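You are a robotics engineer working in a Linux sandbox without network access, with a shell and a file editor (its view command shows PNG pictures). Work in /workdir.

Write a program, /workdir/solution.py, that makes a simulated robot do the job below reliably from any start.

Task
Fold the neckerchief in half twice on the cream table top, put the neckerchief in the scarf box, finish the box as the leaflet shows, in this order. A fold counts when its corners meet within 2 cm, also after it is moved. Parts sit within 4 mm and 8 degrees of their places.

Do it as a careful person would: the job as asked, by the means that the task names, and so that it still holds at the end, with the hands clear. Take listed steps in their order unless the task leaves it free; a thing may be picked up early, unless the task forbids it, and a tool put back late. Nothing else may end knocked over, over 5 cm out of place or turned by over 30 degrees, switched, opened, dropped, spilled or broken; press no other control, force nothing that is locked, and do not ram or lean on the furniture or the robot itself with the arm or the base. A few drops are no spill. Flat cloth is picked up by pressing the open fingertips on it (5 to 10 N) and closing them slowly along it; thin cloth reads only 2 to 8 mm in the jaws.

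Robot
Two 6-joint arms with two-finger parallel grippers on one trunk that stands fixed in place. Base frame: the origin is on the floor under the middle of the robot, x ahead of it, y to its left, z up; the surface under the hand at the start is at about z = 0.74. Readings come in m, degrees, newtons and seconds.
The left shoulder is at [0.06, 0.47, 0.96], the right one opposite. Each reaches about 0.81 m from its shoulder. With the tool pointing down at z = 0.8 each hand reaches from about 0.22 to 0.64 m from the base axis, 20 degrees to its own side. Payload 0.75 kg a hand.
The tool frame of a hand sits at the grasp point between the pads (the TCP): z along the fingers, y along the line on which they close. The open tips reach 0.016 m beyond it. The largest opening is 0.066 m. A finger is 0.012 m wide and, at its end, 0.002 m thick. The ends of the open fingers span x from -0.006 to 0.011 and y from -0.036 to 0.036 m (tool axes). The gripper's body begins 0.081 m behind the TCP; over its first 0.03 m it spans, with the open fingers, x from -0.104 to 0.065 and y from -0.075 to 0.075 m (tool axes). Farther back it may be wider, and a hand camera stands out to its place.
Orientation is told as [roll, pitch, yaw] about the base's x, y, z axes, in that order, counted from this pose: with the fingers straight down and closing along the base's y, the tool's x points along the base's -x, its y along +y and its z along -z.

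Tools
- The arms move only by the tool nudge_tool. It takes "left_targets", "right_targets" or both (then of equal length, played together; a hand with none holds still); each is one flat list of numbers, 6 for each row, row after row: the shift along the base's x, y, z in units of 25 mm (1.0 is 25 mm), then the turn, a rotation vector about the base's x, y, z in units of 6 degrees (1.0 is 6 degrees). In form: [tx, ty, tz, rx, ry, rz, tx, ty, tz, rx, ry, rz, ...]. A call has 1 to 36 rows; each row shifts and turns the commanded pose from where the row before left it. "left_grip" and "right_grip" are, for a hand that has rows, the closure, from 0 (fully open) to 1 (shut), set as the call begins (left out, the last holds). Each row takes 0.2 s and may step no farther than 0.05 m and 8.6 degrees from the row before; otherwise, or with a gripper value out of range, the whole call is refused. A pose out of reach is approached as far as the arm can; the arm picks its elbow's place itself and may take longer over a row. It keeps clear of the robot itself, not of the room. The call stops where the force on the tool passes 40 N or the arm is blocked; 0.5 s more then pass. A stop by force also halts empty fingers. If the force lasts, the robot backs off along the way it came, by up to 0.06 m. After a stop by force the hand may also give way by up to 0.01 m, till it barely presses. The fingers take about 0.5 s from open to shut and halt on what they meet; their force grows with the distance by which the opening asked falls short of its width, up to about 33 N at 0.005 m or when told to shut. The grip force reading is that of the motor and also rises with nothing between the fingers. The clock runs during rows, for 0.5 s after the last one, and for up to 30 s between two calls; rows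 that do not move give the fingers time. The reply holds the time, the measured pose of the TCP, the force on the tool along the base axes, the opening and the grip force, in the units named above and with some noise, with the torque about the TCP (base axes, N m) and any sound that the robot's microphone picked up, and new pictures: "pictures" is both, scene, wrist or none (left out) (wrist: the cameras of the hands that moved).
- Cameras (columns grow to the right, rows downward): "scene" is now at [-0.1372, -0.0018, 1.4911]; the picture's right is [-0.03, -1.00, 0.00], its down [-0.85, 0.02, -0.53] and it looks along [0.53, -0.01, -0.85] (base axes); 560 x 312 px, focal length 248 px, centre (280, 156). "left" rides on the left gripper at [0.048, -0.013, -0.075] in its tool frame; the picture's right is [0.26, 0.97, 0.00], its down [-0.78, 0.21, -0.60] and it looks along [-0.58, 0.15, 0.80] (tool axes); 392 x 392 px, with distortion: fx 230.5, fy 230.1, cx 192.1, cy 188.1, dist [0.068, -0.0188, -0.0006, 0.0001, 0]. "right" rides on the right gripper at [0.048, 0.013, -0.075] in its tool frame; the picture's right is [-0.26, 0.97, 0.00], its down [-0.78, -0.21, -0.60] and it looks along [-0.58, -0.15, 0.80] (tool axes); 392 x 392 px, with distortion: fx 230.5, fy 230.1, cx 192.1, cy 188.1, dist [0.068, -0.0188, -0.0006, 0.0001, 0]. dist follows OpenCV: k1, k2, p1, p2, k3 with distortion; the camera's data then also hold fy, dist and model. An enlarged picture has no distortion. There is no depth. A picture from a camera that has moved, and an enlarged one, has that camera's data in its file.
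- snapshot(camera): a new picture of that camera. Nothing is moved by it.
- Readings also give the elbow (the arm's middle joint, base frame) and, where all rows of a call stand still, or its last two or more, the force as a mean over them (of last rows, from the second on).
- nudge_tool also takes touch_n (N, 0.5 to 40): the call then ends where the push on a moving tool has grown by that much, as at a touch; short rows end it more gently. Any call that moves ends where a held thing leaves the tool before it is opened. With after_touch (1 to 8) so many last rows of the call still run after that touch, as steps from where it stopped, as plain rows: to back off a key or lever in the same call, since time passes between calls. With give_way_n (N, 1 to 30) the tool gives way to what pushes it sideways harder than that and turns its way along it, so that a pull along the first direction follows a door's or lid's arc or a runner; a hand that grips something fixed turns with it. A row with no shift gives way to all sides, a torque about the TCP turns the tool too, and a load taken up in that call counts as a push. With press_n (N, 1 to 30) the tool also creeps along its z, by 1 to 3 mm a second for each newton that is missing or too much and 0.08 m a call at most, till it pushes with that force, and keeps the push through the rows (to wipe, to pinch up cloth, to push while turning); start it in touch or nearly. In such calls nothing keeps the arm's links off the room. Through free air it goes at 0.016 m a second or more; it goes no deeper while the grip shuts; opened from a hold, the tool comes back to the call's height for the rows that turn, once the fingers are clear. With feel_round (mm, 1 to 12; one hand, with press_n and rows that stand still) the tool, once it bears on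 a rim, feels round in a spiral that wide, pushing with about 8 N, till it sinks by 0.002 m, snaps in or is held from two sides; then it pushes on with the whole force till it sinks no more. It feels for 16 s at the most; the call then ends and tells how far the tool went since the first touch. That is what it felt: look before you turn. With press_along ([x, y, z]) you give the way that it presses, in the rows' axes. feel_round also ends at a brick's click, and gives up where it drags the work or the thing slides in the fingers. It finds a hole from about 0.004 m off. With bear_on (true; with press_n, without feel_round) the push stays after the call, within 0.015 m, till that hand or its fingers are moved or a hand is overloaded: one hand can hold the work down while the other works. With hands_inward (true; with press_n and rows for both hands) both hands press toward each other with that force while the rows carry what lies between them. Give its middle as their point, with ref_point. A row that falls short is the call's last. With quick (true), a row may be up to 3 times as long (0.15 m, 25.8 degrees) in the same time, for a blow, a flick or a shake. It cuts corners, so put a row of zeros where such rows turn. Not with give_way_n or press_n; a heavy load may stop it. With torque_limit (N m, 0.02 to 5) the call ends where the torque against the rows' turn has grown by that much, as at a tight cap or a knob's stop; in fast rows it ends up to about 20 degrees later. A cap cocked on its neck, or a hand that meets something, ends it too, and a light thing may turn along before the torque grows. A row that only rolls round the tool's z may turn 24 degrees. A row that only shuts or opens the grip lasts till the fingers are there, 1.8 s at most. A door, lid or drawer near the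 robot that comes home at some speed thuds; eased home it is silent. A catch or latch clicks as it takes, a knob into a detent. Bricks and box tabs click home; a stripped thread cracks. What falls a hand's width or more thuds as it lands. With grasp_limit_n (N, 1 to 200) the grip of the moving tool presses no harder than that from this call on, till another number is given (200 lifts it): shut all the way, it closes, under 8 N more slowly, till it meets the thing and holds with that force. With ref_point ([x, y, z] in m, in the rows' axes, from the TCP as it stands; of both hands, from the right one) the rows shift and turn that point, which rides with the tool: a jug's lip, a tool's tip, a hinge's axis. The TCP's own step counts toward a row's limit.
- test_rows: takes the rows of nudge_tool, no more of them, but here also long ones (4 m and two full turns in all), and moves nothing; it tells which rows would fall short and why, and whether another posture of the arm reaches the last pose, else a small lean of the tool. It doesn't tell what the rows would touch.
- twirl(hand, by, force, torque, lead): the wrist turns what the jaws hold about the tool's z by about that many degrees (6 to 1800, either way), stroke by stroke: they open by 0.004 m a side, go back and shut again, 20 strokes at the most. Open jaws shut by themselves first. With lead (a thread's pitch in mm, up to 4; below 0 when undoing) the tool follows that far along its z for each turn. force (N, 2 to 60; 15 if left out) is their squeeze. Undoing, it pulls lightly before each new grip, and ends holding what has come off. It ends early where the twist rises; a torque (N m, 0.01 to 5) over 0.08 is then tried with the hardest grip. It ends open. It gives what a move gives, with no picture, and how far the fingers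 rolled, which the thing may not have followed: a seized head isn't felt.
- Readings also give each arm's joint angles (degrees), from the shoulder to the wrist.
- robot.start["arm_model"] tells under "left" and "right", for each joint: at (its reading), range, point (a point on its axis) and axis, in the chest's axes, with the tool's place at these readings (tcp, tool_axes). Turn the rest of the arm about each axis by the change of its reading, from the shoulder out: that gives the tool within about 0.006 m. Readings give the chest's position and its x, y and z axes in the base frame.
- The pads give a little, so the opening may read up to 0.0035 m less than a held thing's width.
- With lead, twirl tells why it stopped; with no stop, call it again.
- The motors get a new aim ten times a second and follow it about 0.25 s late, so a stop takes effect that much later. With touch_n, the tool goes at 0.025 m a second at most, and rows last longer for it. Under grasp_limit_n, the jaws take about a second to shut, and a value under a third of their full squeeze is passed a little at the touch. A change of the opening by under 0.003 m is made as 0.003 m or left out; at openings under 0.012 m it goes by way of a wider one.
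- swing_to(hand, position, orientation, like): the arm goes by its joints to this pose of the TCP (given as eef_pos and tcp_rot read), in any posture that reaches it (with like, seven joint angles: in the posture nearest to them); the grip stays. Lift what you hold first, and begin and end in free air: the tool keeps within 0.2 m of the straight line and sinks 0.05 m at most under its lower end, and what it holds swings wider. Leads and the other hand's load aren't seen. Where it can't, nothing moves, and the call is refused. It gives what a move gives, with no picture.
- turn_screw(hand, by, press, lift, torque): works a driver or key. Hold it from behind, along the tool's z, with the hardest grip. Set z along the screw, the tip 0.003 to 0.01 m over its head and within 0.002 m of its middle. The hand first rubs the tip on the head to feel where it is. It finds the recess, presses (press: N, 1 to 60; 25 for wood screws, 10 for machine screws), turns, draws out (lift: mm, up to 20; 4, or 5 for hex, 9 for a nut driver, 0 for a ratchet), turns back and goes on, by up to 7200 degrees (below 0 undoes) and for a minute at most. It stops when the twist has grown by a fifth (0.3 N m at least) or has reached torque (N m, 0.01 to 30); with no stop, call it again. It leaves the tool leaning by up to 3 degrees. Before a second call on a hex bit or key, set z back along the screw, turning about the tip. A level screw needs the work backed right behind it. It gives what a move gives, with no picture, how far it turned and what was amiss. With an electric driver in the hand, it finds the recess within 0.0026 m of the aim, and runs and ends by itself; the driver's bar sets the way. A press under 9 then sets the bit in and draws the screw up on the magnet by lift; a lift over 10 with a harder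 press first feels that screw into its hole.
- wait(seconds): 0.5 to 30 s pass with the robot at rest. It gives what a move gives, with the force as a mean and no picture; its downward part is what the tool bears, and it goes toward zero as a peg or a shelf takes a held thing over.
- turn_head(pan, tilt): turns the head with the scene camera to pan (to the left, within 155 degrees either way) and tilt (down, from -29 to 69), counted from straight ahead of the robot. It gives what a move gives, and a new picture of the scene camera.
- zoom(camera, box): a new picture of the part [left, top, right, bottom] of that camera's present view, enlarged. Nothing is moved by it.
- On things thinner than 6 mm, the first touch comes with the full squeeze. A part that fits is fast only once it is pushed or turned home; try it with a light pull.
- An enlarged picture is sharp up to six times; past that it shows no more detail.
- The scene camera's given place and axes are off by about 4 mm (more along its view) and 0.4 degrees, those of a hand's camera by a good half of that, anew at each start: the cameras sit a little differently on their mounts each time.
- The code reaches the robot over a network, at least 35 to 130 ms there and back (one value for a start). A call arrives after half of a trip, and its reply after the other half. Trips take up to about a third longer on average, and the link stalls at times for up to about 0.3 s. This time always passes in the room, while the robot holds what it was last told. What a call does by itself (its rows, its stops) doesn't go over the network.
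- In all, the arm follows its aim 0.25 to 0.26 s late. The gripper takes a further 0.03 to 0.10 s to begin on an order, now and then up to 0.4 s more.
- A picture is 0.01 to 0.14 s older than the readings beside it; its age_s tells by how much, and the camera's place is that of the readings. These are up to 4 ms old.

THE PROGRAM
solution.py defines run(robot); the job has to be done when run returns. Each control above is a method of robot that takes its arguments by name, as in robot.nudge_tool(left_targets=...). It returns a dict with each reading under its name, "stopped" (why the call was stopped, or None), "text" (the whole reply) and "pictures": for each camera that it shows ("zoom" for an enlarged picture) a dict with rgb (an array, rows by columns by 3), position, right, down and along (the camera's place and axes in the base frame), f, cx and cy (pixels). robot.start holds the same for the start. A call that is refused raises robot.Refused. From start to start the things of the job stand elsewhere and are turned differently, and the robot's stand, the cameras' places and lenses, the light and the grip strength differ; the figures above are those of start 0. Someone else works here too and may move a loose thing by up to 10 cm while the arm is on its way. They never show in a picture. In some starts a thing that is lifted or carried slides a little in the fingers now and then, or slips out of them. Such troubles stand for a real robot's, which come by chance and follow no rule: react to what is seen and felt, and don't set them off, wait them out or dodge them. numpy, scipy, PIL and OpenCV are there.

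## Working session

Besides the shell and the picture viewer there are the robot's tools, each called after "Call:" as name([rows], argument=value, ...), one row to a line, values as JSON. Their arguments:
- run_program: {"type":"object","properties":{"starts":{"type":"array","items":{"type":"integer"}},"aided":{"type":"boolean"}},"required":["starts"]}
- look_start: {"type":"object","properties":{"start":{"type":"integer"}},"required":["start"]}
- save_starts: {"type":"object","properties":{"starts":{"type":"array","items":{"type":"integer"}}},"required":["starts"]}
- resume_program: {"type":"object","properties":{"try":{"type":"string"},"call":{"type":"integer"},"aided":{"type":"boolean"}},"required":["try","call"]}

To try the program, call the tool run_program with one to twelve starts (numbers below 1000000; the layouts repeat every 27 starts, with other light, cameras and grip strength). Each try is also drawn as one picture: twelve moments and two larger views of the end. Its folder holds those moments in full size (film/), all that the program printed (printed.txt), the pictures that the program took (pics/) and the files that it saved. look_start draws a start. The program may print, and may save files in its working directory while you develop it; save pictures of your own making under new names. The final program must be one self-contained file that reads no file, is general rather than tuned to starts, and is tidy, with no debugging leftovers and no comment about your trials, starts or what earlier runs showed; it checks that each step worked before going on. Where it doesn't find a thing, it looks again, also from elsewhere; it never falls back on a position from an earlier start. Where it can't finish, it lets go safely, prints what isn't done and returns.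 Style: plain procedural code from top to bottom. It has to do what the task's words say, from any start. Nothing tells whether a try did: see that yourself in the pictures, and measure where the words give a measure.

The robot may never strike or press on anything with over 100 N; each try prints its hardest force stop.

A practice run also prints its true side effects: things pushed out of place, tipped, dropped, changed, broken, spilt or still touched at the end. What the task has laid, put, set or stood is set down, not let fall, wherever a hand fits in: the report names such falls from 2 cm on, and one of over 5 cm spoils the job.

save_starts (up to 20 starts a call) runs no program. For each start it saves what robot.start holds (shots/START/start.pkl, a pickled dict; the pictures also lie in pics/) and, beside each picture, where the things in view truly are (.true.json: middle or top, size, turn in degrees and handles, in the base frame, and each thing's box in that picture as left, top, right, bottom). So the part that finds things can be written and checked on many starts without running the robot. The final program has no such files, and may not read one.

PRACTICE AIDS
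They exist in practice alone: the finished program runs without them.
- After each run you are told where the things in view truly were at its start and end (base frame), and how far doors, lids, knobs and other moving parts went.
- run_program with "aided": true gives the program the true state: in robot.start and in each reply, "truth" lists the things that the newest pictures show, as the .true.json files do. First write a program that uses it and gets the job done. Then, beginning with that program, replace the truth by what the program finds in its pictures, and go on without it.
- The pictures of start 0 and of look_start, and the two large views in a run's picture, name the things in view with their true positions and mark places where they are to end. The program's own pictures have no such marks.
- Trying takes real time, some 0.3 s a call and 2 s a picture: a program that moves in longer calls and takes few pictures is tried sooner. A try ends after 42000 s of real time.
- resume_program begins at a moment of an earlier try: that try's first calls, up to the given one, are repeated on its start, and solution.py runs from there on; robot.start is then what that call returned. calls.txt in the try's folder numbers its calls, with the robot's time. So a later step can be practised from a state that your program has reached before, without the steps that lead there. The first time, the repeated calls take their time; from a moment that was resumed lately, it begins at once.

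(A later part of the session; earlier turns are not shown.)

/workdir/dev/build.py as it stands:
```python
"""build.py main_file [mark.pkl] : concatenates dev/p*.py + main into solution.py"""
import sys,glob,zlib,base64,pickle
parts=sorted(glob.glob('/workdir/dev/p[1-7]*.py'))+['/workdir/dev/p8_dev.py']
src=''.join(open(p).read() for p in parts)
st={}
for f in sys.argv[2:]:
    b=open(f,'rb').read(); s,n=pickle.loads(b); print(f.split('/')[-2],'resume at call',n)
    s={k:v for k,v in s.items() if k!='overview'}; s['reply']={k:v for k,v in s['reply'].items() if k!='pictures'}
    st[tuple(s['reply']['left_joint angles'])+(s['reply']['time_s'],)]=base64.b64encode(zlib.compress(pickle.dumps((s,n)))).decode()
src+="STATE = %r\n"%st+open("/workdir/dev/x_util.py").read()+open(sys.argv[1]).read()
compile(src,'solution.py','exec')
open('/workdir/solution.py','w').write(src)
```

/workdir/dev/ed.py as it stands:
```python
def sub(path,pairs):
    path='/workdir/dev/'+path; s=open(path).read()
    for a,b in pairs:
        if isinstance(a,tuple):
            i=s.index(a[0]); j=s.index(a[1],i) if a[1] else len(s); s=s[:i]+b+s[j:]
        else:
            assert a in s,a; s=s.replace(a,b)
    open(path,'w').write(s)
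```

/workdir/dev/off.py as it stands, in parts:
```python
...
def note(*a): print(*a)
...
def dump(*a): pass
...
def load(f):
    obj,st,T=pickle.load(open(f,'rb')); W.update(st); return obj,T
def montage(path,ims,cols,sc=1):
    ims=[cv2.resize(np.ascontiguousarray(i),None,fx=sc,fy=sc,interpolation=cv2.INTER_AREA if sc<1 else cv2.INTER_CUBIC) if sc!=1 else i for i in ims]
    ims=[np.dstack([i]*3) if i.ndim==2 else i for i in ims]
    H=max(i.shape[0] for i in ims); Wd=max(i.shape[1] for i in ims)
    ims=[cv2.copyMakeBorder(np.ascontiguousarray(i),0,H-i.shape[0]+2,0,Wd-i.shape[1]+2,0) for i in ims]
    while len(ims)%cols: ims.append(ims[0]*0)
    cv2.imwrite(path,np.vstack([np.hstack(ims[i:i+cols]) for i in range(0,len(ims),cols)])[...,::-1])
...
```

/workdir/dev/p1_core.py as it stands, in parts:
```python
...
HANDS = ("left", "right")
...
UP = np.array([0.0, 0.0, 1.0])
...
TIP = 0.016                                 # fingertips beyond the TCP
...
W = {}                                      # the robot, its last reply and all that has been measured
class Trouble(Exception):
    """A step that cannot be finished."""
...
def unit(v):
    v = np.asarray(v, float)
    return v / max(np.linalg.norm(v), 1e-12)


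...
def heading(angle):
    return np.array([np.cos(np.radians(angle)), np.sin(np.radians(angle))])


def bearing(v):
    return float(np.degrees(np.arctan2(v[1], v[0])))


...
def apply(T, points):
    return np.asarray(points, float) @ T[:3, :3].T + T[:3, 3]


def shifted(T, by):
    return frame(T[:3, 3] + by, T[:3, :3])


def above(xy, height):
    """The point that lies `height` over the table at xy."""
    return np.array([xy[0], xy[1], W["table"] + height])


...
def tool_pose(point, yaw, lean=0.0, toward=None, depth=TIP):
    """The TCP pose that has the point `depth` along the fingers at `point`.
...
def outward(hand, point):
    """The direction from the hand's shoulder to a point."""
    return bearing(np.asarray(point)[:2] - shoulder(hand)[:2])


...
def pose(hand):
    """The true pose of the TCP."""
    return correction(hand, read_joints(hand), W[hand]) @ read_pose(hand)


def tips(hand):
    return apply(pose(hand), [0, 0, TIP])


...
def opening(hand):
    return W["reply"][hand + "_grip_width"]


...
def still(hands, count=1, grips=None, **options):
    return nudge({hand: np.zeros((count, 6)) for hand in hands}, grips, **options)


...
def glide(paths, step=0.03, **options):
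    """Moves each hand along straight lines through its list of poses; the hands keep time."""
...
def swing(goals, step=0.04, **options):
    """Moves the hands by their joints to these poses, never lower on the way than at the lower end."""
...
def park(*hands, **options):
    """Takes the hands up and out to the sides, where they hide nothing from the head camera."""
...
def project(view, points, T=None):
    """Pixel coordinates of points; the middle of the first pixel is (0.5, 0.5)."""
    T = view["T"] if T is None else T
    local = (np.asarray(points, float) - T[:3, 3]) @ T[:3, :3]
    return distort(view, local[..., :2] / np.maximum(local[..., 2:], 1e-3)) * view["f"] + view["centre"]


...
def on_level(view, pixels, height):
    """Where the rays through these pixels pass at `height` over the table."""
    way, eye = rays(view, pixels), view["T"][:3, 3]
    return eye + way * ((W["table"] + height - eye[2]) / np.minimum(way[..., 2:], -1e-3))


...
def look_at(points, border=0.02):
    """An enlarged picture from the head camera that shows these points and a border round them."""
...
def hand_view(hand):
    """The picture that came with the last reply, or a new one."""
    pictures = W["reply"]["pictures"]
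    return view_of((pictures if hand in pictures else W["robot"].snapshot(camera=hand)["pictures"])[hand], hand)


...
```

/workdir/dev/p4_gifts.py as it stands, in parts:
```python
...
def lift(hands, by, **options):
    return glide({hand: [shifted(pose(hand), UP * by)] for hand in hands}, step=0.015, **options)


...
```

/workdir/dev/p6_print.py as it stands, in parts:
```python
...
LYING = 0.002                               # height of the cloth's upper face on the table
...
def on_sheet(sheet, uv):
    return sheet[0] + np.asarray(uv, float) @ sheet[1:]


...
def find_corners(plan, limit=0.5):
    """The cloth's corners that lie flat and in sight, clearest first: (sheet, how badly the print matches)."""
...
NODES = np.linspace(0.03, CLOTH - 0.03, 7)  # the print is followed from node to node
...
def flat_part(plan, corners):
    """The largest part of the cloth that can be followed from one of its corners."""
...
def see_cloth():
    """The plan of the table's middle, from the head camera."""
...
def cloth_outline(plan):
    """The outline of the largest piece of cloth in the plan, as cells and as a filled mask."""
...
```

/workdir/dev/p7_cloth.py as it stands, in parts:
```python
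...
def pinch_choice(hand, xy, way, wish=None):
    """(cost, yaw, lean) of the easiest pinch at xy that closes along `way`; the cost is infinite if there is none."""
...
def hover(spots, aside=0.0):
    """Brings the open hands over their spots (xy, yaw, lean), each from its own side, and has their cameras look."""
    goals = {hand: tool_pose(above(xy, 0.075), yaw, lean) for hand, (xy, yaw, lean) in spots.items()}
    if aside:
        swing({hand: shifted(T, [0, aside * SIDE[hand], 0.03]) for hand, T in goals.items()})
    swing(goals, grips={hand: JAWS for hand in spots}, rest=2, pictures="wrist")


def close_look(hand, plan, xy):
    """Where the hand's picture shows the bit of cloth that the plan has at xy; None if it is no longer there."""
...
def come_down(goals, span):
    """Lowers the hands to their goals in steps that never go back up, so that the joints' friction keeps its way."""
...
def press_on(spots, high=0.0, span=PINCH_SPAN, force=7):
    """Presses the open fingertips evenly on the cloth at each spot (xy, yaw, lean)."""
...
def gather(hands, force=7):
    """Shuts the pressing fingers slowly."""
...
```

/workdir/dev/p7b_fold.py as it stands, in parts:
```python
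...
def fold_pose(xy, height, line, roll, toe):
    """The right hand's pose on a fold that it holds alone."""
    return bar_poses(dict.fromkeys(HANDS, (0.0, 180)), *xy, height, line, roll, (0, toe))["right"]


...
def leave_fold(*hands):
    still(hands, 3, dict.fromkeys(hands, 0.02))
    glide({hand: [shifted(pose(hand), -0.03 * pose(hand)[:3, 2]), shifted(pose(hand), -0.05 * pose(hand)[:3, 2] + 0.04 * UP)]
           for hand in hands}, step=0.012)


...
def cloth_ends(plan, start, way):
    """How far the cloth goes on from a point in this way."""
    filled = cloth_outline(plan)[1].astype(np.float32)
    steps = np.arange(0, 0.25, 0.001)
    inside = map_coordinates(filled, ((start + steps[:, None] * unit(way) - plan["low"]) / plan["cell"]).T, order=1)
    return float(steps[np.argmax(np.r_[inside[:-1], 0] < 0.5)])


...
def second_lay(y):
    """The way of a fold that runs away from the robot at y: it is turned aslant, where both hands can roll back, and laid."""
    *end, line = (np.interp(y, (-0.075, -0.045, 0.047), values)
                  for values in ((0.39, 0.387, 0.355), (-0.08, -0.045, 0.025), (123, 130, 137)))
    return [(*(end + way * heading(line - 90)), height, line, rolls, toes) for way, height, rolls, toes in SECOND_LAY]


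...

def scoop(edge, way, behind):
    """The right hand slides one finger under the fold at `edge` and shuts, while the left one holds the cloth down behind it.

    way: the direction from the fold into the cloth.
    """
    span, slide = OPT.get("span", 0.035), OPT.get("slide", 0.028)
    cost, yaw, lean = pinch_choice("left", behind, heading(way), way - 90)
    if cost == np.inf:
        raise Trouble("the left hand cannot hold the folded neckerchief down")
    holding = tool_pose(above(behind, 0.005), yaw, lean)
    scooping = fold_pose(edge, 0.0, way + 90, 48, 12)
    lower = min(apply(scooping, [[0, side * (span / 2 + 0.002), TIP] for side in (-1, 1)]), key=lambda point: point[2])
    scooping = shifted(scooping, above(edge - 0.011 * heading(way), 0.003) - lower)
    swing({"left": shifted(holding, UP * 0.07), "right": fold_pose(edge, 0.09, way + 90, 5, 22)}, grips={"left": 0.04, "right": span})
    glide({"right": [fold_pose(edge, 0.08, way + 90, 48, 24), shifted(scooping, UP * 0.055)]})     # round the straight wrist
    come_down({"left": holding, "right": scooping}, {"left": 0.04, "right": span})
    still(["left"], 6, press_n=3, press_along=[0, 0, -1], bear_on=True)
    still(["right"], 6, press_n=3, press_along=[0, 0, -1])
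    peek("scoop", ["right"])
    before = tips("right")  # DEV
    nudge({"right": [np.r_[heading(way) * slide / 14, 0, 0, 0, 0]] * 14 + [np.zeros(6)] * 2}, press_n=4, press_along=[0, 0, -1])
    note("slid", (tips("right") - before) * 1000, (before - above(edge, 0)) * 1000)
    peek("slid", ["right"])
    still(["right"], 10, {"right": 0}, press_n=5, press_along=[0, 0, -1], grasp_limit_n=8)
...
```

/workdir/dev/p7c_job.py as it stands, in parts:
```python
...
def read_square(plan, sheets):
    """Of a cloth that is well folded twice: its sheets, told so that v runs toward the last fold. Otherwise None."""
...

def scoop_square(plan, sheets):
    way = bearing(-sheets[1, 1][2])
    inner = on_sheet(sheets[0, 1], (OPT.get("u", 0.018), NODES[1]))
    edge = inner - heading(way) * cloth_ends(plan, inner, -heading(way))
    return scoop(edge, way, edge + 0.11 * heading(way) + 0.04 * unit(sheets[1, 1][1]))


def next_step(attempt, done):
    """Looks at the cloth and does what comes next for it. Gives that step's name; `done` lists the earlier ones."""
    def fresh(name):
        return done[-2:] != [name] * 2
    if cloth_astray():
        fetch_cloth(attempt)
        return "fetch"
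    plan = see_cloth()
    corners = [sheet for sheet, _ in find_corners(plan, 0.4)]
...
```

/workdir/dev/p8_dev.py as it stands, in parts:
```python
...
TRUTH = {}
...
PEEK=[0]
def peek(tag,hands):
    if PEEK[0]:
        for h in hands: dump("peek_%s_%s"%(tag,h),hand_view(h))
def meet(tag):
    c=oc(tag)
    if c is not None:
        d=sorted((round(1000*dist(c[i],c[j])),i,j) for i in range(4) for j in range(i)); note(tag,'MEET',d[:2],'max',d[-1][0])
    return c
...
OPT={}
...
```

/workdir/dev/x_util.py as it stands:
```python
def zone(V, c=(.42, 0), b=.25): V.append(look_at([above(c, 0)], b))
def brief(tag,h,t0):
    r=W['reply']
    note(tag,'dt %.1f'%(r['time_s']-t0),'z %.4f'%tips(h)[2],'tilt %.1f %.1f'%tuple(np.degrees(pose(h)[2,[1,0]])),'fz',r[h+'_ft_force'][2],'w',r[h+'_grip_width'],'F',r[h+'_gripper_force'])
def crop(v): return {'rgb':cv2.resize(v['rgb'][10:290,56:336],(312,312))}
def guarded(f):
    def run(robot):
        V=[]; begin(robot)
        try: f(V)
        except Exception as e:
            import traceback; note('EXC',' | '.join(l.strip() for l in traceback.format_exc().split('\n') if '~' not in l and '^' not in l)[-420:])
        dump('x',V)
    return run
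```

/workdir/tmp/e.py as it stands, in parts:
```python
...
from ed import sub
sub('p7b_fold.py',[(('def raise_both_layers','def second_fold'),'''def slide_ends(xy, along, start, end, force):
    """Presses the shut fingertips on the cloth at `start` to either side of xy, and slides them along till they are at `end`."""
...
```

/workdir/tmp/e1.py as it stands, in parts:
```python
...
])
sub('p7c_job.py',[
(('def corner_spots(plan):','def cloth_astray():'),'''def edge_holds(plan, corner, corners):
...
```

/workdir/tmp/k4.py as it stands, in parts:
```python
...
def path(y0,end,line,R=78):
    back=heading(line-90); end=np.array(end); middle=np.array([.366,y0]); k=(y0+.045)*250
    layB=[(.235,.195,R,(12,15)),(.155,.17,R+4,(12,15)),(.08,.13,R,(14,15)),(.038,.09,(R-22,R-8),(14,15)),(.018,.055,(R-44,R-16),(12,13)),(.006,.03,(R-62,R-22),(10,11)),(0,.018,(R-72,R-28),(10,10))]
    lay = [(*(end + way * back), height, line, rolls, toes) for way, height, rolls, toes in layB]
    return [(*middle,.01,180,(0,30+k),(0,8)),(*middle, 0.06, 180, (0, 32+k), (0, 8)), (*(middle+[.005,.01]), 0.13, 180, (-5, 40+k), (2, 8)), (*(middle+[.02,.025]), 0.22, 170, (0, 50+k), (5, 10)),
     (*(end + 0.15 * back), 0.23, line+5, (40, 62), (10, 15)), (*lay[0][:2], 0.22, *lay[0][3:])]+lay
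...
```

Call:
resume_program(try="095_start6", call=318, aided=true)

```text
start 6: the program ran to its end; ended at 613 s after 38 calls; force stops 0; side effects: none; picture: runs/096_start6/film.png
truly, at the start (base frame, m): neckerchief middle [0.38, -0.123, 0.76], its own corners [[0.414, -0.033, 0.741], [0.317, -0.112, 0.741], [0.322, -0.271, 0.741], [0.467, -0.089, 0.741]], 22% lying open; cream table top top [0.56, -0.1, 0.74], turned -90.0 degrees; scarf box top [0.359, -0.485, 0.744], turned -90.0 degrees; scarf box lid middle [0.367, 0.352, 0.766], turned -171.0 degrees; scent bottle middle [0.558, 0.107, 0.756], turned -157.0 degrees; cedar block middle [0.614, -0.121, 0.755], turned -166.0 degrees; ring case middle [0.555, 0.393, 0.755], turned 146.0 degrees; guest soap middle [0.604, -0.235, 0.754], turned 100.0 degrees; lip balm middle [0.582, -0.404, 0.754], turned 137.0 degrees; scarf box middle [0.39, -0.485, 0.76], turned -90.0 degrees; leaflet middle [0.778, -0.477, 0.873], turned -95.0 degrees
truly, at the end (base frame, m): neckerchief middle [0.429, -0.047, 0.743], its own corners [[0.563, -0.064, 0.742], [0.54, -0.101, 0.743], [0.559, -0.054, 0.741], [0.565, -0.054, 0.742]], 27% lying open; cream table top top [0.56, -0.1, 0.74], turned -90.0 degrees; scarf box top [0.357, -0.486, 0.744], turned -90.0 degrees; scarf box lid middle [0.367, 0.352, 0.766], turned -171.0 degrees; scent bottle middle [0.565, 0.297, 0.756], turned -89.0 degrees; cedar block middle [0.381, -0.68, 0.755], turned 135.0 degrees; ring case middle [0.555, 0.393, 0.755], turned 146.0 degrees; guest soap middle [0.458, -0.682, 0.754], turned 45.0 degrees; lip balm middle [0.537, -0.681, 0.754], turned 45.0 degrees; scarf box middle [0.388, -0.486, 0.76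], turned -90.0 degrees
```

```bash
cd /workdir; cut -c1-190 runs/096_start6/log.txt; python3 - <<'E'
import sys; sys.path.insert(0,'dev')
from off import *
V,T=load(glob.glob('runs/096_start6/*_x.pkl')[0])
ims=[v['rgb'][:, 60:500] for v in V]+[cv2.resize(load(f)[0]['rgb'][:300,40:350],None,fx=1.04,fy=1.04) for f in sorted(glob.glob('runs/096_start6/*peek*.pkl'))]
montage('tmp/a.png',ims,3,1)
E
```

```text
549 #318 resumed 318 ['stopped', 'text', 'time_s', 'left_eef_pos', 'left_tcp_rot', 'left_ft_force']
559 #323 MARK square 323
559 #323 TRY {'u': 0.018}
559 #325 before [ 0.569 -0.042  0.742  0.564 -0.043  0.744  0.564 -0.032  0.741  0.57  -0.032  0.742] 0.27
559 #325 before MEET [(5, 1, 0), (6, 3, 2)] max 13
559 #325 TWICE [-2.02   6.519 -4.653 -9.018] 0.25451676528599604
576 #334 down [array([ 0.948, -1.147,  4.361]), array([0.717, 0.112, 2.906])]
583 #338 slid [22.237 19.87   1.834] [ 3.686  1.558 18.246]
588 #340 scooped 0.0019
597 #344 raised 0.0018
598 #345 up 0.0018
598 #346 up [ 0.571 -0.037  0.742  0.549 -0.076  0.743  0.566 -0.028  0.741  0.572 -0.027  0.742] 0.26
598 #346 up MEET [(6, 3, 2), (10, 2, 0)] max 54
611 #352 TRY {'u': 0.095, 'slide': 0.02}
611 #354 before [ 0.563 -0.064  0.742  0.54  -0.101  0.743  0.559 -0.054  0.741  0.565 -0.054  0.742] 0.27
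611 #354 before MEET [(6, 3, 2), (10, 3, 0)] max 53
611 #354 TWICE [ -1.319  21.848  27.518 -32.994] 0.2604339250493097
611 #354 no square 7
611 #355 end [ 0.563 -0.064  0.742  0.54  -0.101  0.743  0.559 -0.054  0.741  0.565 -0.054  0.742] 0.27
611 #355 end MEET [(6, 3, 2), (10, 3, 0)] max 53
```

View /workdir/tmp/a.png

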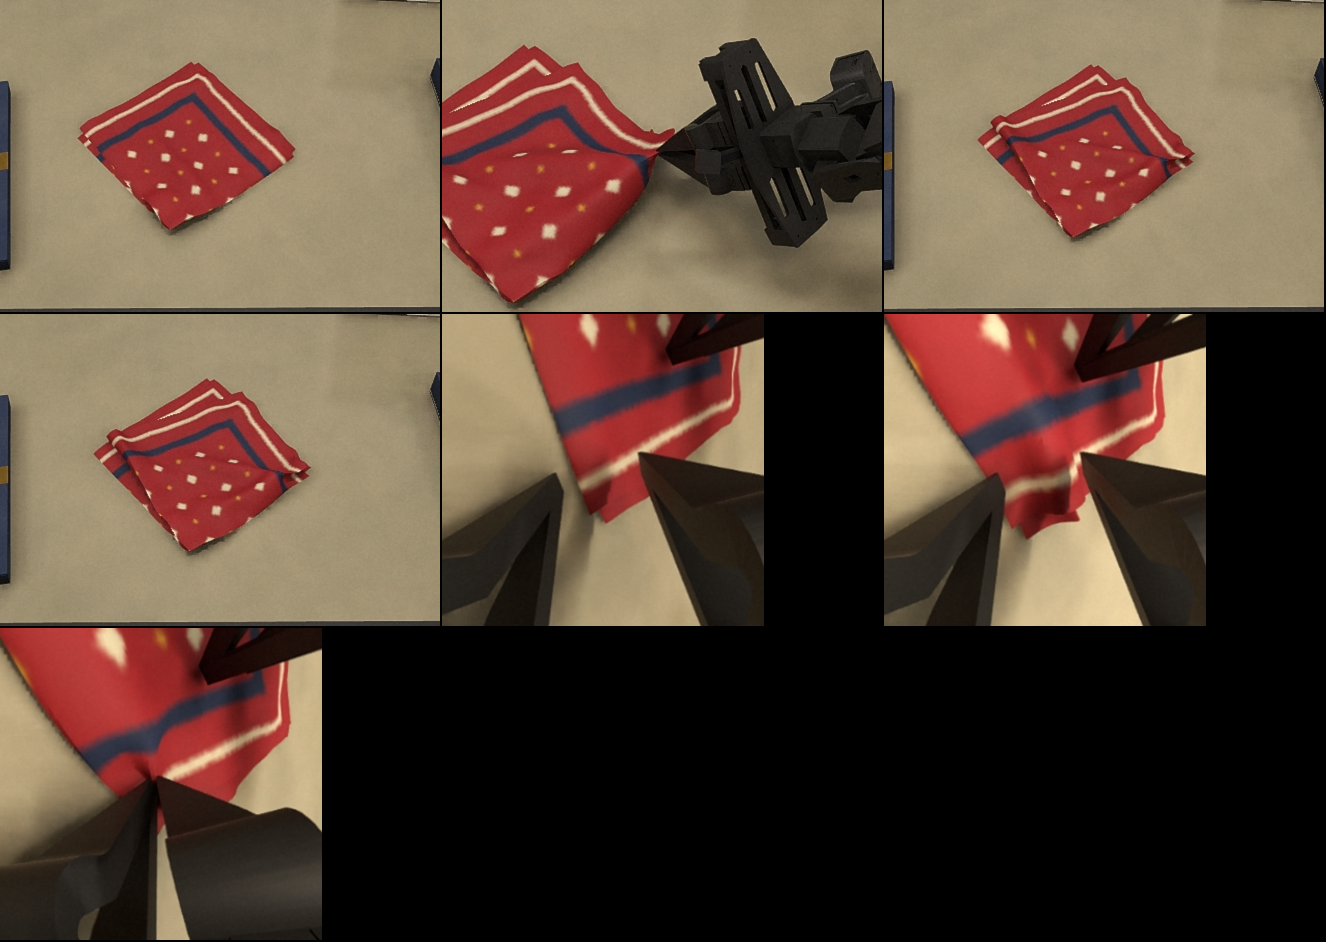

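```bash
cd /workdir
cat > dev/m_x.py <<'E'
@guarded
def run(V):
    PEEK[0]=1
    leave_fold(*HANDS); park(*HANDS)
    for opt in (dict(u=.095),dict(u=.15),dict(u=.055)):
        OPT.update(opt); note('TRY',opt)
        plan=see_cloth(); V.append(plan['view']); meet('before'); note(TRUTH.get('neckerchief',{}).get('top_z'))
        sheets=flat_part(plan,[s for s,_ in find_corners(plan,.4)])
        sq=read_square(plan,sheets)
        if sq is None: note('no square',len(sheets)); break
        ok=scoop_square(plan,sq)
        if ok:
            T=pose('right'); glide({'right':[shifted(T,[-.008,-.012,.035])]},step=.015,rest=2); note('up',opening('right')); meet('up'); V.append(look_at([tips('right')],.12))
            glide({'right':[shifted(T,[-.014,-.02,-.02])]},step=.015,rest=1)
        leave_fold('right'); park(*HANDS)
    meet('end')
E
python3 - <<'E'
import sys; sys.path.insert(0,'dev')
from ed import sub
sub('p7c_job.py',[('''    inner = on_sheet(sheets[0, 1], (OPT.get("u", 0.018), NODES[1]))''','''    inner = on_sheet(sheets[1, 1], (OPT.get("u", 0.018), NODES[1]))'''),
('0.11 * heading(way) + 0.04 * unit(sheets[1, 1][1]))','0.11 * heading(way) + 0.3 * (0.13 - OPT.get("u", 0.018)) * unit(sheets[1, 1][1]))')])
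E
cat > tmp/xv.py <<'E'
import sys; sys.path.insert(0,'dev')
from off import *
d=sorted(glob.glob('runs/%s*'%sys.argv[1]))[-1]
V,T=load(glob.glob(d+'/*_x.pkl')[0])
ims=[v['rgb'][:, 110:450] if v['rgb'].shape[1]>400 else v['rgb'][:312,26:366] for v in V]+[load(f)[0]['rgb'][:312,26:366] for f in sorted(glob.glob(d+'/*peek*.pkl'))]
montage('tmp/a.png',ims,int(sys.argv[2]),float(sys.argv[3]))
E
python3 dev/build.py dev/m_x.py runs/095_start6/mark_318_laidB.pkl
```

```text
095_start6 resume at call 318
```

Call:
resume_program(try="095_start6", call=318, aided=true)

```text
start 6: the program ran to its end; ended at 567 s after 8 calls; force stops 0; side effects: none; picture: runs/097_start6/film.png
truly, at the start (base frame, m): neckerchief middle [0.38, -0.123, 0.76], its own corners [[0.414, -0.033, 0.741], [0.317, -0.112, 0.741], [0.322, -0.271, 0.741], [0.467, -0.089, 0.741]], 22% lying open; cream table top top [0.56, -0.1, 0.74], turned -90.0 degrees; scarf box top [0.359, -0.485, 0.744], turned -90.0 degrees; scarf box lid middle [0.367, 0.352, 0.766], turned -171.0 degrees; scent bottle middle [0.558, 0.107, 0.756], turned -157.0 degrees; cedar block middle [0.614, -0.121, 0.755], turned -166.0 degrees; ring case middle [0.555, 0.393, 0.755], turned 146.0 degrees; guest soap middle [0.604, -0.235, 0.754], turned 100.0 degrees; lip balm middle [0.582, -0.404, 0.754], turned 137.0 degrees; scarf box middle [0.39, -0.485, 0.76], turned -90.0 degrees; leaflet middle [0.778, -0.477, 0.873], turned -95.0 degrees
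truly, at the end (base frame, m): neckerchief middle [0.437, -0.022, 0.743], its own corners [[0.569, -0.042, 0.742], [0.564, -0.043, 0.744], [0.564, -0.032, 0.741], [0.57, -0.032, 0.742]], 27% lying open; cream table top top [0.56, -0.1, 0.74], turned -90.0 degrees; scarf box top [0.357, -0.486, 0.744], turned -90.0 degrees; scarf box lid middle [0.367, 0.352, 0.766], turned -171.0 degrees; scent bottle middle [0.565, 0.297, 0.756], turned -89.0 degrees; cedar block middle [0.381, -0.68, 0.755], turned 135.0 degrees; guest soap middle [0.458, -0.682, 0.754], turned 45.0 degrees; scarf box middle [0.388, -0.486, 0.76], turned -90.0 degrees
```

```bash
cd /workdir; grep -v '0.74. .*0.74.*\] 0' runs/097_start6/log.txt | cut -c1-150; python3 tmp/xv.py 097 5 .85
```

```text
549 #318 resumed 318 ['stopped', 'text', 'time_s', 'left_eef_pos', 'left_tcp_rot', 'left_ft_force']
559 #323 TRY {'u': 0.095}
559 #325 before MEET [(5, 1, 0), (6, 3, 2)] max 13
559 #325 0.755
559 #325 TWICE [-2.018  6.7   -4.623 -8.94 ] 0.2546482577251808
567 #326 EXC way, edge + 0.11 * heading(way) + 0.3 * (0.13 - OPT.get("u", 0.018)) * unit(sheets[1, 1][1])) | File "solution.py", line 1991, in scoop |
```

View /workdir/tmp/a.png

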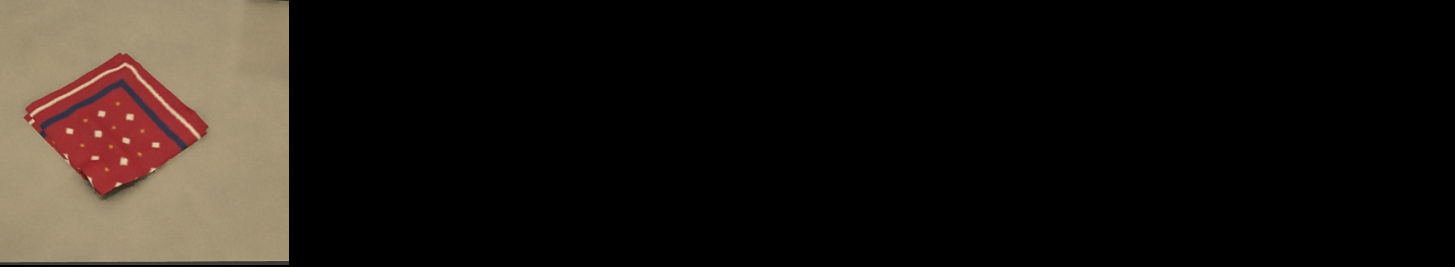

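```bash
cd /workdir; python3 - <<'E'
import sys; sys.path.insert(0,'dev')
from ed import sub
sub('p7b_fold.py',[
(('def scoop(edge','    come_down({"left": holding'),'''def scoop(apex, way):
    """The right hand slides one finger under the corner in which the folds meet, and shuts; the left one holds the cloth down.

    way: the direction from that corner into the cloth.
    """
    span, slide, behind = OPT.get("span", 0.035), OPT.get("slide", 0.028), apex + 0.13 * heading(way)
    cost, yaw, lean = pinch_choice("left", behind, heading(way + 90), way + 180)
    if cost == np.inf:
        raise Trouble("the left hand cannot hold the folded neckerchief down")
    holding = tool_pose(above(behind, 0.005), yaw, lean)
    scooping = fold_pose(apex, 0.0, way + 90, OPT.get("roll", 48), 0)
    lower = min(apply(scooping, [[0, side * (span / 2 + 0.002), TIP] for side in (-1, 1)]), key=lambda point: point[2])
    scooping = shifted(scooping, above(apex - 0.01 * heading(way), 0.002) - lower)
    swing({"left": shifted(holding, UP * 0.07), "right": fold_pose(apex, 0.09, way + 90, 20, 8)}, grips={"left": 0.04, "right": span})
    glide({"right": [shifted(scooping, UP * 0.055)]})
    edge = apex  # DEV
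'''),
])
sub('p7c_job.py',[(('def scoop_square','def next_step'),'''def scoop_square(plan, sheets):
    way = -unit(unit(sheets[1, 1][1]) + unit(sheets[1, 1][2]))
    outline = plan["low"] + cloth_outline(plan)[0] * plan["cell"]
    apex = outline[outline @ way < (outline @ way).min() + 0.005].mean(0)
    return scoop(on_level(W["overview"], project(W["overview"], above(apex, LYING)), 0.008)[:2], bearing(way))


''')])
E
cat > dev/m_x.py <<'E'
@guarded
def run(V):
    PEEK[0]=1
    leave_fold(*HANDS); park(*HANDS)
    for opt in (dict(),dict()):
        OPT.update(opt); note('TRY',opt)
        plan=see_cloth(); V.append(plan['view']); meet('before'); note(TRUTH.get('neckerchief',{}).get('top_z'))
        if 'MOCK' in globals():
            for p,w in (((.335,-.01),78),((.29,.09),92)): scoop(np.array(p),w); park(*HANDS)
            return
        sheets=flat_part(plan,[s for s,_ in find_corners(plan,.4)])
        sq=read_square(plan,sheets)
        if sq is None: note('no square',len(sheets)); break
        ok=scoop_square(plan,sq)
        if ok:
            T=pose('right'); glide({'right':[shifted(T,[0,-.02,.035])]},step=.015,rest=2); note('up',opening('right')); meet('up'); V.append(look_at([tips('right')],.12))
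            glide({'right':[shifted(T,[0,-.04,-.02])]},step=.015,rest=1)
        leave_fold('right'); park(*HANDS)
    meet('end')
E
python3 dev/build.py dev/m_x.py runs/095_start6/mark_318_laidB.pkl;  python3 dev/mock.py runs/095_start6/mark_318_laidB.pkl v | sed -n '7,$p' | grep -v 'rows 1 \|left' | cut -c1-150
```

```text
095_start6 resume at call 318
MOCK 325 right rows 23 q [54. 34. 85. 17. 46. 54.] step [4. 2. 1. 1. 2. 4.]
MOCK 326 right rows 5 q [ 53.  31. 111. 105.  18. -35.] step [ 0.  2.  6. 31.  9. 32.]
MOCK 327 right rows 2 q [ 53.  33. 111. 111.  19. -41.] step [0. 1. 0. 3. 0. 3.]
MOCK 343 right rows 2 q [ 55.  38. 104. 109.  18. -37.] step [0. 2. 0. 3. 1. 3.]
MOCK 344 right rows 4 q [ 55.  26. 104.  71.  17.   3.] step [ 0.  3.  1. 10.  1. 11.]
MOCK 345 right rows 22 q [-39. -10. 105.  -4.  83. -37.] step [4. 2. 0. 3. 3. 2.]
```

```bash
cd /workdir; tail -3 tmp/mock/log.txt | cut -c1-500;  python3 - <<'E'
import sys; sys.path.insert(0,'dev')
from ed import sub
sub('p7b_fold.py',[('fold_pose(apex, 0.09, way + 90, 20, 8)','fold_pose(apex, 0.08, way + 90, 30, 12)')])
sub('p7c_job.py',[('0.008)[:2], bearing(way))','0.008)[:2],\n                 max(bearing(way), outward("right", apex) + 25))')])
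E
python3 dev/build.py dev/m_x.py runs/095_start6/mark_318_laidB.pkl;  python3 dev/mock.py runs/095_start6/mark_318_laidB.pkl v | sed -n '7,$p' | grep -v 'rows 1 \|MOCK.*left' | cut -c1-150
```

```text
549 #340 scooped 0.0032
549 #344 raised 0.0032
549 #346 EXC Traceback (most recent call last): | File "solution.py", line 2303, in run | try: f(V) | File "solution.py", line 2316, in run | for p,w in (((.335,-.01),78),((.29,.09),92)): scoop(np.array(p),w); park(*HANDS) | File "solution.py", line 1985, in scoop | raise Trouble("the left hand cannot hold the folded neckerchief down") | Trouble: the left hand cannot hold the folded neckerchief down | 
095_start6 resume at call 318
MOCK 325 right rows 22 q [51. 33. 93. 37. 38. 33.] step [4. 2. 1. 2. 2. 3.]
MOCK 326 right rows 4 q [ 53.  31. 111. 105.  18. -35.] step [ 1.  2.  5. 27.  8. 27.]
MOCK 327 right rows 2 q [ 53.  33. 111. 111.  19. -41.] step [0. 1. 0. 3. 0. 3.]
MOCK 343 right rows 2 q [ 55.  38. 104. 109.  18. -37.] step [0. 2. 0. 3. 1. 3.]
MOCK 344 right rows 4 q [ 55.  26. 104.  71.  17.   3.] step [ 0.  3.  1. 10.  1. 11.]
MOCK 345 right rows 22 q [-39. -10. 105.  -4.  83. -37.] step [4. 2. 0. 3. 3. 2.]
EXC Traceback (most recent call last): | File "solution.py", line 2304, in run | try: f(V) | File "solution.py", line 2317, in run | for p,w in (((.33
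```

Call:
resume_program(try="095_start6", call=318, aided=true)

```text
start 6: the program ran to its end; ended at 650 s after 63 calls; force stops 0; side effects: none; picture: runs/098_start6/film.png
truly, at the start (base frame, m): neckerchief middle [0.38, -0.123, 0.76], its own corners [[0.414, -0.033, 0.741], [0.317, -0.112, 0.741], [0.322, -0.271, 0.741], [0.467, -0.089, 0.741]], 22% lying open; cream table top top [0.56, -0.1, 0.74], turned -90.0 degrees; scarf box top [0.359, -0.485, 0.744], turned -90.0 degrees; scarf box lid middle [0.367, 0.352, 0.766], turned -171.0 degrees; scent bottle middle [0.558, 0.107, 0.756], turned -157.0 degrees; cedar block middle [0.614, -0.121, 0.755], turned -166.0 degrees; ring case middle [0.555, 0.393, 0.755], turned 146.0 degrees; guest soap middle [0.604, -0.235, 0.754], turned 100.0 degrees; lip balm middle [0.582, -0.404, 0.754], turned 137.0 degrees; scarf box middle [0.39, -0.485, 0.76], turned -90.0 degrees; leaflet middle [0.778, -0.477, 0.873], turned -95.0 degrees
truly, at the end (base frame, m): neckerchief middle [0.438, -0.012, 0.742], its own corners [[0.566, -0.051, 0.742], [0.561, -0.051, 0.744], [0.563, -0.041, 0.741], [0.569, -0.042, 0.742]], 27% lying open; cream table top top [0.56, -0.1, 0.74], turned -90.0 degrees; scarf box top [0.357, -0.486, 0.744], turned -90.0 degrees; scarf box lid middle [0.367, 0.352, 0.766], turned -171.0 degrees; scent bottle middle [0.565, 0.297, 0.756], turned -89.0 degrees; cedar block middle [0.381, -0.68, 0.755], turned 135.0 degrees; ring case middle [0.555, 0.393, 0.755], turned 146.0 degrees; guest soap middle [0.458, -0.682, 0.754], turned 45.0 degrees; lip balm middle [0.537, -0.681, 0.754], turned 45.0 degrees; scarf box middle [0.388, -0.486, 0.76],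 turned -90.0 degrees
```

```bash
cd /workdir; grep -v '0.74. .*0.74.*\] 0' runs/098_start6/log.txt | cut -c1-150; python3 tmp/xv.py 098 5 .85
```

```text
549 #318 resumed 318 ['stopped', 'text', 'time_s', 'left_eef_pos', 'left_tcp_rot', 'left_ft_force']
559 #323 TRY {}
559 #325 before MEET [(5, 1, 0), (6, 3, 2)] max 13
559 #325 0.756
559 #325 TWICE [-1.591  6.486 -4.618 -9.034] 0.25477975016436555
573 #334 down [array([2.448, 1.26 , 2.098]), array([-0.978, -0.09 ,  2.956])]
579 #341 down [array([ 0.24 , -0.907,  2.881]), array([0.584, 0.777, 4.299])]
586 #345 slid [ 4.763 26.651 -0.098] [ 2.207  6.3   20.723]
591 #347 scooped 0.0
597 #351 raised 0.0
607 #355 TRY {}
607 #357 before MEET [(5, 1, 0), (6, 3, 2)] max 12
607 #357 0.752
607 #357 TWICE [-2.003  6.553 -4.492 -8.191] 0.2575673898750822
622 #366 down [array([-1.625,  1.823,  1.249]), array([ 0.618, -0.139,  2.507])]
629 #370 slid [10.267 21.683  0.022] [ 1.636  3.87  18.644]
634 #372 scooped 0.0
641 #376 raised 0.0
650 #381 end MEET [(5, 1, 0), (6, 3, 2)] max 12
```

View /workdir/tmp/a.png

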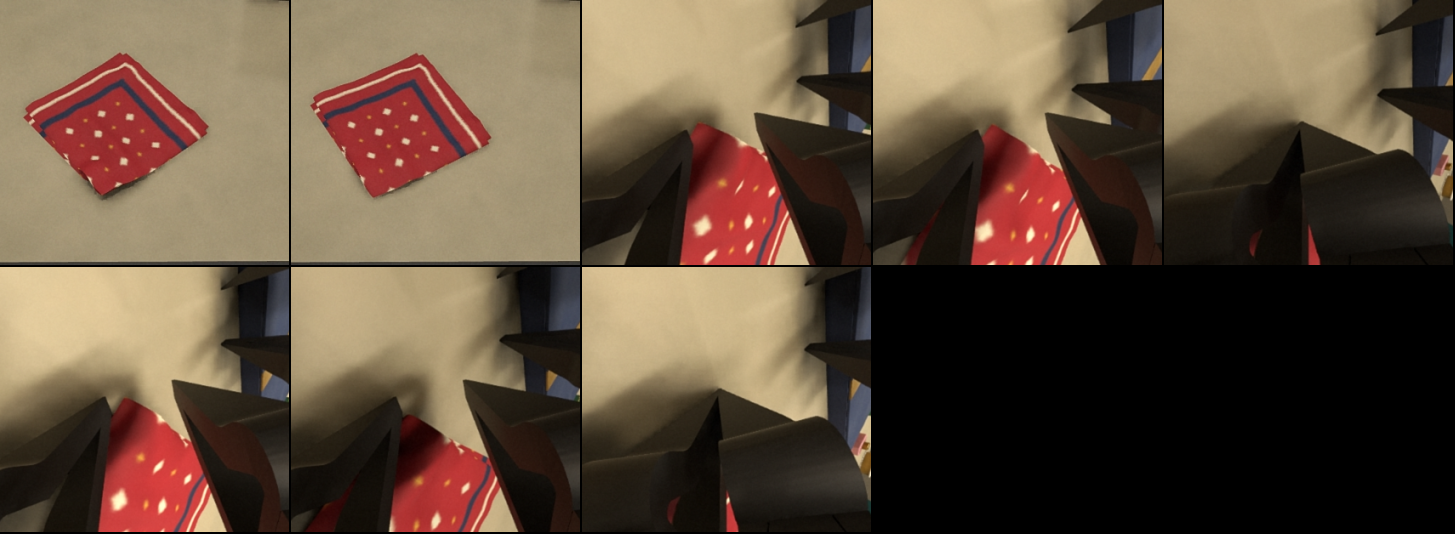

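```bash
cd /workdir; python3 - <<'E'
import sys; sys.path.insert(0,'dev')
from ed import sub
sub('p7b_fold.py',[
(('def scoop(apex','    come_down({"left": holding'),'''def scoop(edge, way, behind):
    """The right hand slides one finger under the fold at `edge` and shuts, while the left one holds the cloth down behind it.

    way: the direction from the fold into the cloth.
    """
    span, slide = OPT.get("span", 0.035), OPT.get("slide", 0.028)
    cost, yaw, lean = pinch_choice("left", behind, heading(way), way - 90)
    if cost == np.inf:
        raise Trouble("the left hand cannot hold the folded neckerchief down")
    holding = tool_pose(above(behind, 0.005), yaw, lean)
    scooping = fold_pose(edge, 0.0, way + 90, 48, 12)
    lower = min(apply(scooping, [[0, side * (span / 2 + 0.002), TIP] for side in (-1, 1)]), key=lambda point: point[2])
    scooping = shifted(scooping, above(edge - 0.011 * heading(way), 0.003) - lower)
    swing({"left": shifted(holding, UP * 0.07), "right": fold_pose(edge, 0.09, way + 90, 5, 22)}, grips={"left": 0.04, "right": span})
    glide({"right": [fold_pose(edge, 0.08, way + 90, 48, 24), shifted(scooping, UP * 0.055)]})     # round the straight wrist
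'''),
])
sub('p7c_job.py',[(('def scoop_square','def next_step'),'''def scoop_square(plan, sheets):
    way = bearing(-sheets[1, 1][2])
    inner = on_sheet(sheets[0, 1], (OPT.get("u", 0.018), NODES[1]))
    edge = inner - heading(way) * cloth_ends(plan, inner, -heading(way))
    return scoop(edge, way, edge + 0.11 * heading(way) + 0.04 * unit(sheets[1, 1][1]))


''')])
E
cat > dev/m_x.py <<'E'
def curl(roll,high):
    line=second_lay(W['fold line'])[-1][3]; xy=tips('right')[:2]
    glide({'right':[fold_pose(xy,.018,line,45,18),fold_pose(xy,.014,line,15,16),fold_pose(xy,high,line,0,5),fold_pose(xy+.004*heading(line-90),high,line,roll,0)]},step=.01,rest=8)
    note('curl',tips('right')-above(xy,0),opening('right')); peek('curl',['right'])
    leave_fold('right')
@guarded
def run(V):
    PEEK[0]=1
    leave_fold('left'); park('left'); curl(-40,.006); park(*HANDS)
    for opt in (dict(),dict()):
        OPT.update(opt); note('TRY',opt)
        plan=see_cloth(); V.append(plan['view']); meet('before'); note(TRUTH.get('neckerchief',{}).get('top_z'))
        if 'MOCK' in globals(): return
        sheets=flat_part(plan,[s for s,_ in find_corners(plan,.4)])
        sq=read_square(plan,sheets)
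        if sq is None: note('no square',len(sheets)); break
        ok=scoop_square(plan,sq)
        if ok:
            T=pose('right'); glide({'right':[shifted(T,[0,-.015,.035])]},step=.015,rest=2); note('up',opening('right')); meet('up'); V.append(look_at([tips('right')],.12))
            glide({'right':[shifted(T,[0,-.03,-.012])]},step=.015,rest=1)
        leave_fold('right'); park(*HANDS)
    meet('end')
E
python3 dev/build.py dev/m_x.py runs/095_start6/mark_318_laidB.pkl;  python3 dev/mock.py runs/095_start6/mark_318_laidB.pkl v | grep -v 'MOCK.*left' | cut -c1-150
```

```text
095_start6 resume at call 318
EXC 'left'); park('left'); curl(-40,.006); park(*HANDS) | File "solution.py", line 2309, in curl | glide({'right':[fold_pose(xy,.018,line,45,18),fold_
```

```bash
cd /workdir; cut -c1-170 runs/093*/log.txt | tail -22; sed -n '/^def run/,$p' runs/093*/solution.py | head -30; sed -n '/^def take_square/,/^def draw/p;/^def pinch_spine/,/^def draw/p' runs/093*/solution.py | head -30; python3 tmp/xv.py 093 4 1
```

```text
410 #231 resumed 231 ['stopped', 'text', 'time_s', 'left_eef_pos', 'left_tcp_rot', 'left_ft_force']
416 #235 close look right [-1.084 -0.093] 0.01
422 #242 down [array([ 0.19 , -1.582,  2.794])]
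425 #244 pressed [array([1.941, 0.799, 3.618])]
431 #246 stuck [0.0108]
432 #247 stuck [0.0108]
434 #248 pinched [('right', 0.0098)]
436 #250 lifted [0.002]
436 #251 taken [ 0.553 -0.023  0.744  0.542 -0.033  0.745  0.549 -0.034  0.741  0.554 -0.027  0.741] 0.25
436 #251 taken MEET [(5, 3, 0), (8, 2, 1)] max 15
444 #254 in [ 0.459 -0.327  0.747  0.462 -0.362  0.75   0.461 -0.345  0.745  0.461 -0.328  0.745] 0.23
444 #254 in MEET [(3, 3, 0), (17, 3, 2)] max 35
447 #257 ok True
450 #259 boxed [ 0.459 -0.327  0.747  0.462 -0.362  0.75   0.461 -0.345  0.745  0.461 -0.328  0.745] 0.24
450 #259 boxed MEET [(3, 3, 0), (17, 3, 2)] max 35
450 #260  [ 0.459 -0.327  0.747  0.462 -0.362  0.75   0.461 -0.345  0.745  0.461 -0.328  0.745] 0.24
450 #260 UV boxed [ 14. -21.  -4.  13.] [-2.  1.  0.  0.]
450 #261 MARK boxed 261
def run(V):
    lay_out(); park(*HANDS); plan=see_cloth(); PEEK[0]=1
    if 'MOCK' in globals(): globals().update(close_look=lambda h,p,xy:xy,square_of=lambda p,w:(np.array([.46,.02]),40),cloth_ends=lambda *a:.095)
    ok=take_square(plan,40); meet('taken'); V.append(see_cloth()['view'])
    if ok: note('ok',draw_into_box()); park('right'); meet('boxed'); uv('boxed',90); V.append(look_at([above((.36,-.436),0)],.16)); mark('boxed')
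def take_square(plan, way):
    """The right hand pinches the middle of the last fold, which holds all layers; way: from that fold into the cloth."""
    middle, way = square_of(plan, way)
    xy = middle - heading(way) * (cloth_ends(plan, middle, -heading(way)) - 0.011)
    lean = next((lean for lean in (0, 6, 12) if reaches("right", tool_pose(above(xy + 0.015 * heading(way), 0.0), way, lean))), 18)
    hover({"right": (xy, way, lean)})
    seen = close_look("right", plan, xy)
    return seen is not None and pinch({"right": (seen, way, lean)}, 0.004, OPT["span"])


def draw_into_box():
```

View /workdir/tmp/a.png

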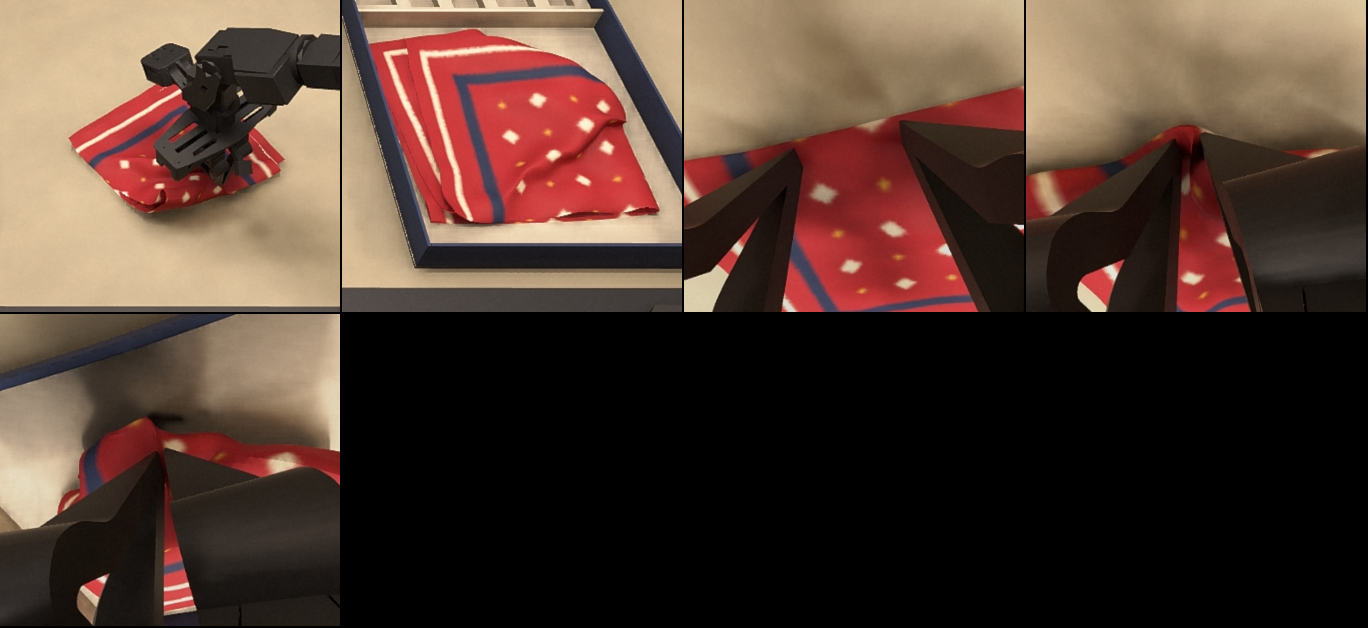

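```bash
cd /workdir; cat > dev/m_x.py <<'E'
@guarded
def run(V):
    leave_fold(*HANDS); park(*HANDS)
    for u,inside,span in ((.0325,.006,.045),(.065,.005,.066),(.0975,.005,.045),(.04875,.009,.052)):
        note('TRY',u,inside,span)
        plan=see_cloth(); V.append(plan['view']); meet('before')
        sheets=flat_part(plan,[s for s,_ in find_corners(plan,.4)])
        if 'MOCK' in globals(): xy=np.array([.43,-.1]); way=40; globals()['close_look']=lambda h,p,xy:xy
        else:
            sq=read_square(plan,sheets)
            if sq is None: note('no square',len(sheets)); break
            sh=sq.get((0 if u<.06 else 1,2),sq[0 if u<.06 else 1,1]); way=bearing(sh[1])-90
            inner=on_sheet(sh,(u,.15)); xy=inner+unit(sh[2])*(cloth_ends(plan,inner,sh[2])-inside)
        cost,yaw,lean=pinch_choice('right',xy,heading(way+90),way); note(xy,cost,yaw,lean)
        hover({'right':(xy,yaw,lean)}); xy=close_look('right',plan,xy)
        press_on({'right':(xy,yaw,lean)},.004,span); dump('peek_a',hand_view('right'))
        gather(['right']); dump('peek_b',hand_view('right')); meet('shut')
        if .0045<opening('right')<.009:
            T=pose('right'); glide({'right':[shifted(T,[0,-.015,.05])]},step=.015,rest=2); note('up',opening('right')); meet('up'); dump('peek_c',hand_view('right'))
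            glide({'right':[shifted(T,[0,-.03,.006])]},step=.015,rest=1); leave_fold('right')
        else:
            for w in (.012,.022,.032,span): still(['right'],3,{'right':w},press_n=6,press_along=[0,0,-1])
            lift(['right'],.05)
        park(*HANDS)
    meet('end'); V.append(see_cloth()['view'])
E
python3 dev/build.py dev/m_x.py runs/095_start6/mark_318_laidB.pkl;  python3 dev/mock.py runs/095_start6/mark_318_laidB.pkl | cut -c1-150
```

```text
095_start6 resume at call 318
ok
```

Call:
resume_program(try="095_start6", call=318, aided=true)

```text
start 6: the program ran to its end; ended at 596 s after 33 calls; force stops 0; side effects: none; picture: runs/099_start6/film.png
truly, at the start (base frame, m): neckerchief middle [0.38, -0.123, 0.76], its own corners [[0.414, -0.033, 0.741], [0.317, -0.112, 0.741], [0.322, -0.271, 0.741], [0.467, -0.089, 0.741]], 22% lying open; cream table top top [0.56, -0.1, 0.74], turned -90.0 degrees; scarf box top [0.359, -0.485, 0.744], turned -90.0 degrees; scarf box lid middle [0.367, 0.352, 0.766], turned -171.0 degrees; scent bottle middle [0.558, 0.107, 0.756], turned -157.0 degrees; cedar block middle [0.614, -0.121, 0.755], turned -166.0 degrees; ring case middle [0.555, 0.393, 0.755], turned 146.0 degrees; guest soap middle [0.604, -0.235, 0.754], turned 100.0 degrees; lip balm middle [0.582, -0.404, 0.754], turned 137.0 degrees; scarf box middle [0.39, -0.485, 0.76], turned -90.0 degrees; leaflet middle [0.778, -0.477, 0.873], turned -95.0 degrees
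truly, at the end (base frame, m): neckerchief middle [0.439, -0.019, 0.743], its own corners [[0.572, -0.038, 0.742], [0.559, -0.054, 0.743], [0.567, -0.029, 0.741], [0.573, -0.028, 0.742]], 27% lying open; cream table top top [0.56, -0.1, 0.74], turned -90.0 degrees; scarf box top [0.357, -0.486, 0.744], turned -90.0 degrees; scarf box lid middle [0.367, 0.352, 0.766], turned -171.0 degrees; scent bottle middle [0.565, 0.297, 0.756], turned -89.0 degrees; cedar block middle [0.381, -0.68, 0.755], turned 135.0 degrees; ring case middle [0.555, 0.393, 0.755], turned 146.0 degrees; guest soap middle [0.458, -0.682, 0.754], turned 45.0 degrees; lip balm middle [0.537, -0.681, 0.754], turned 45.0 degrees; scarf box middle [0.388, -0.486, 0.76], turned -90.0 degrees
```

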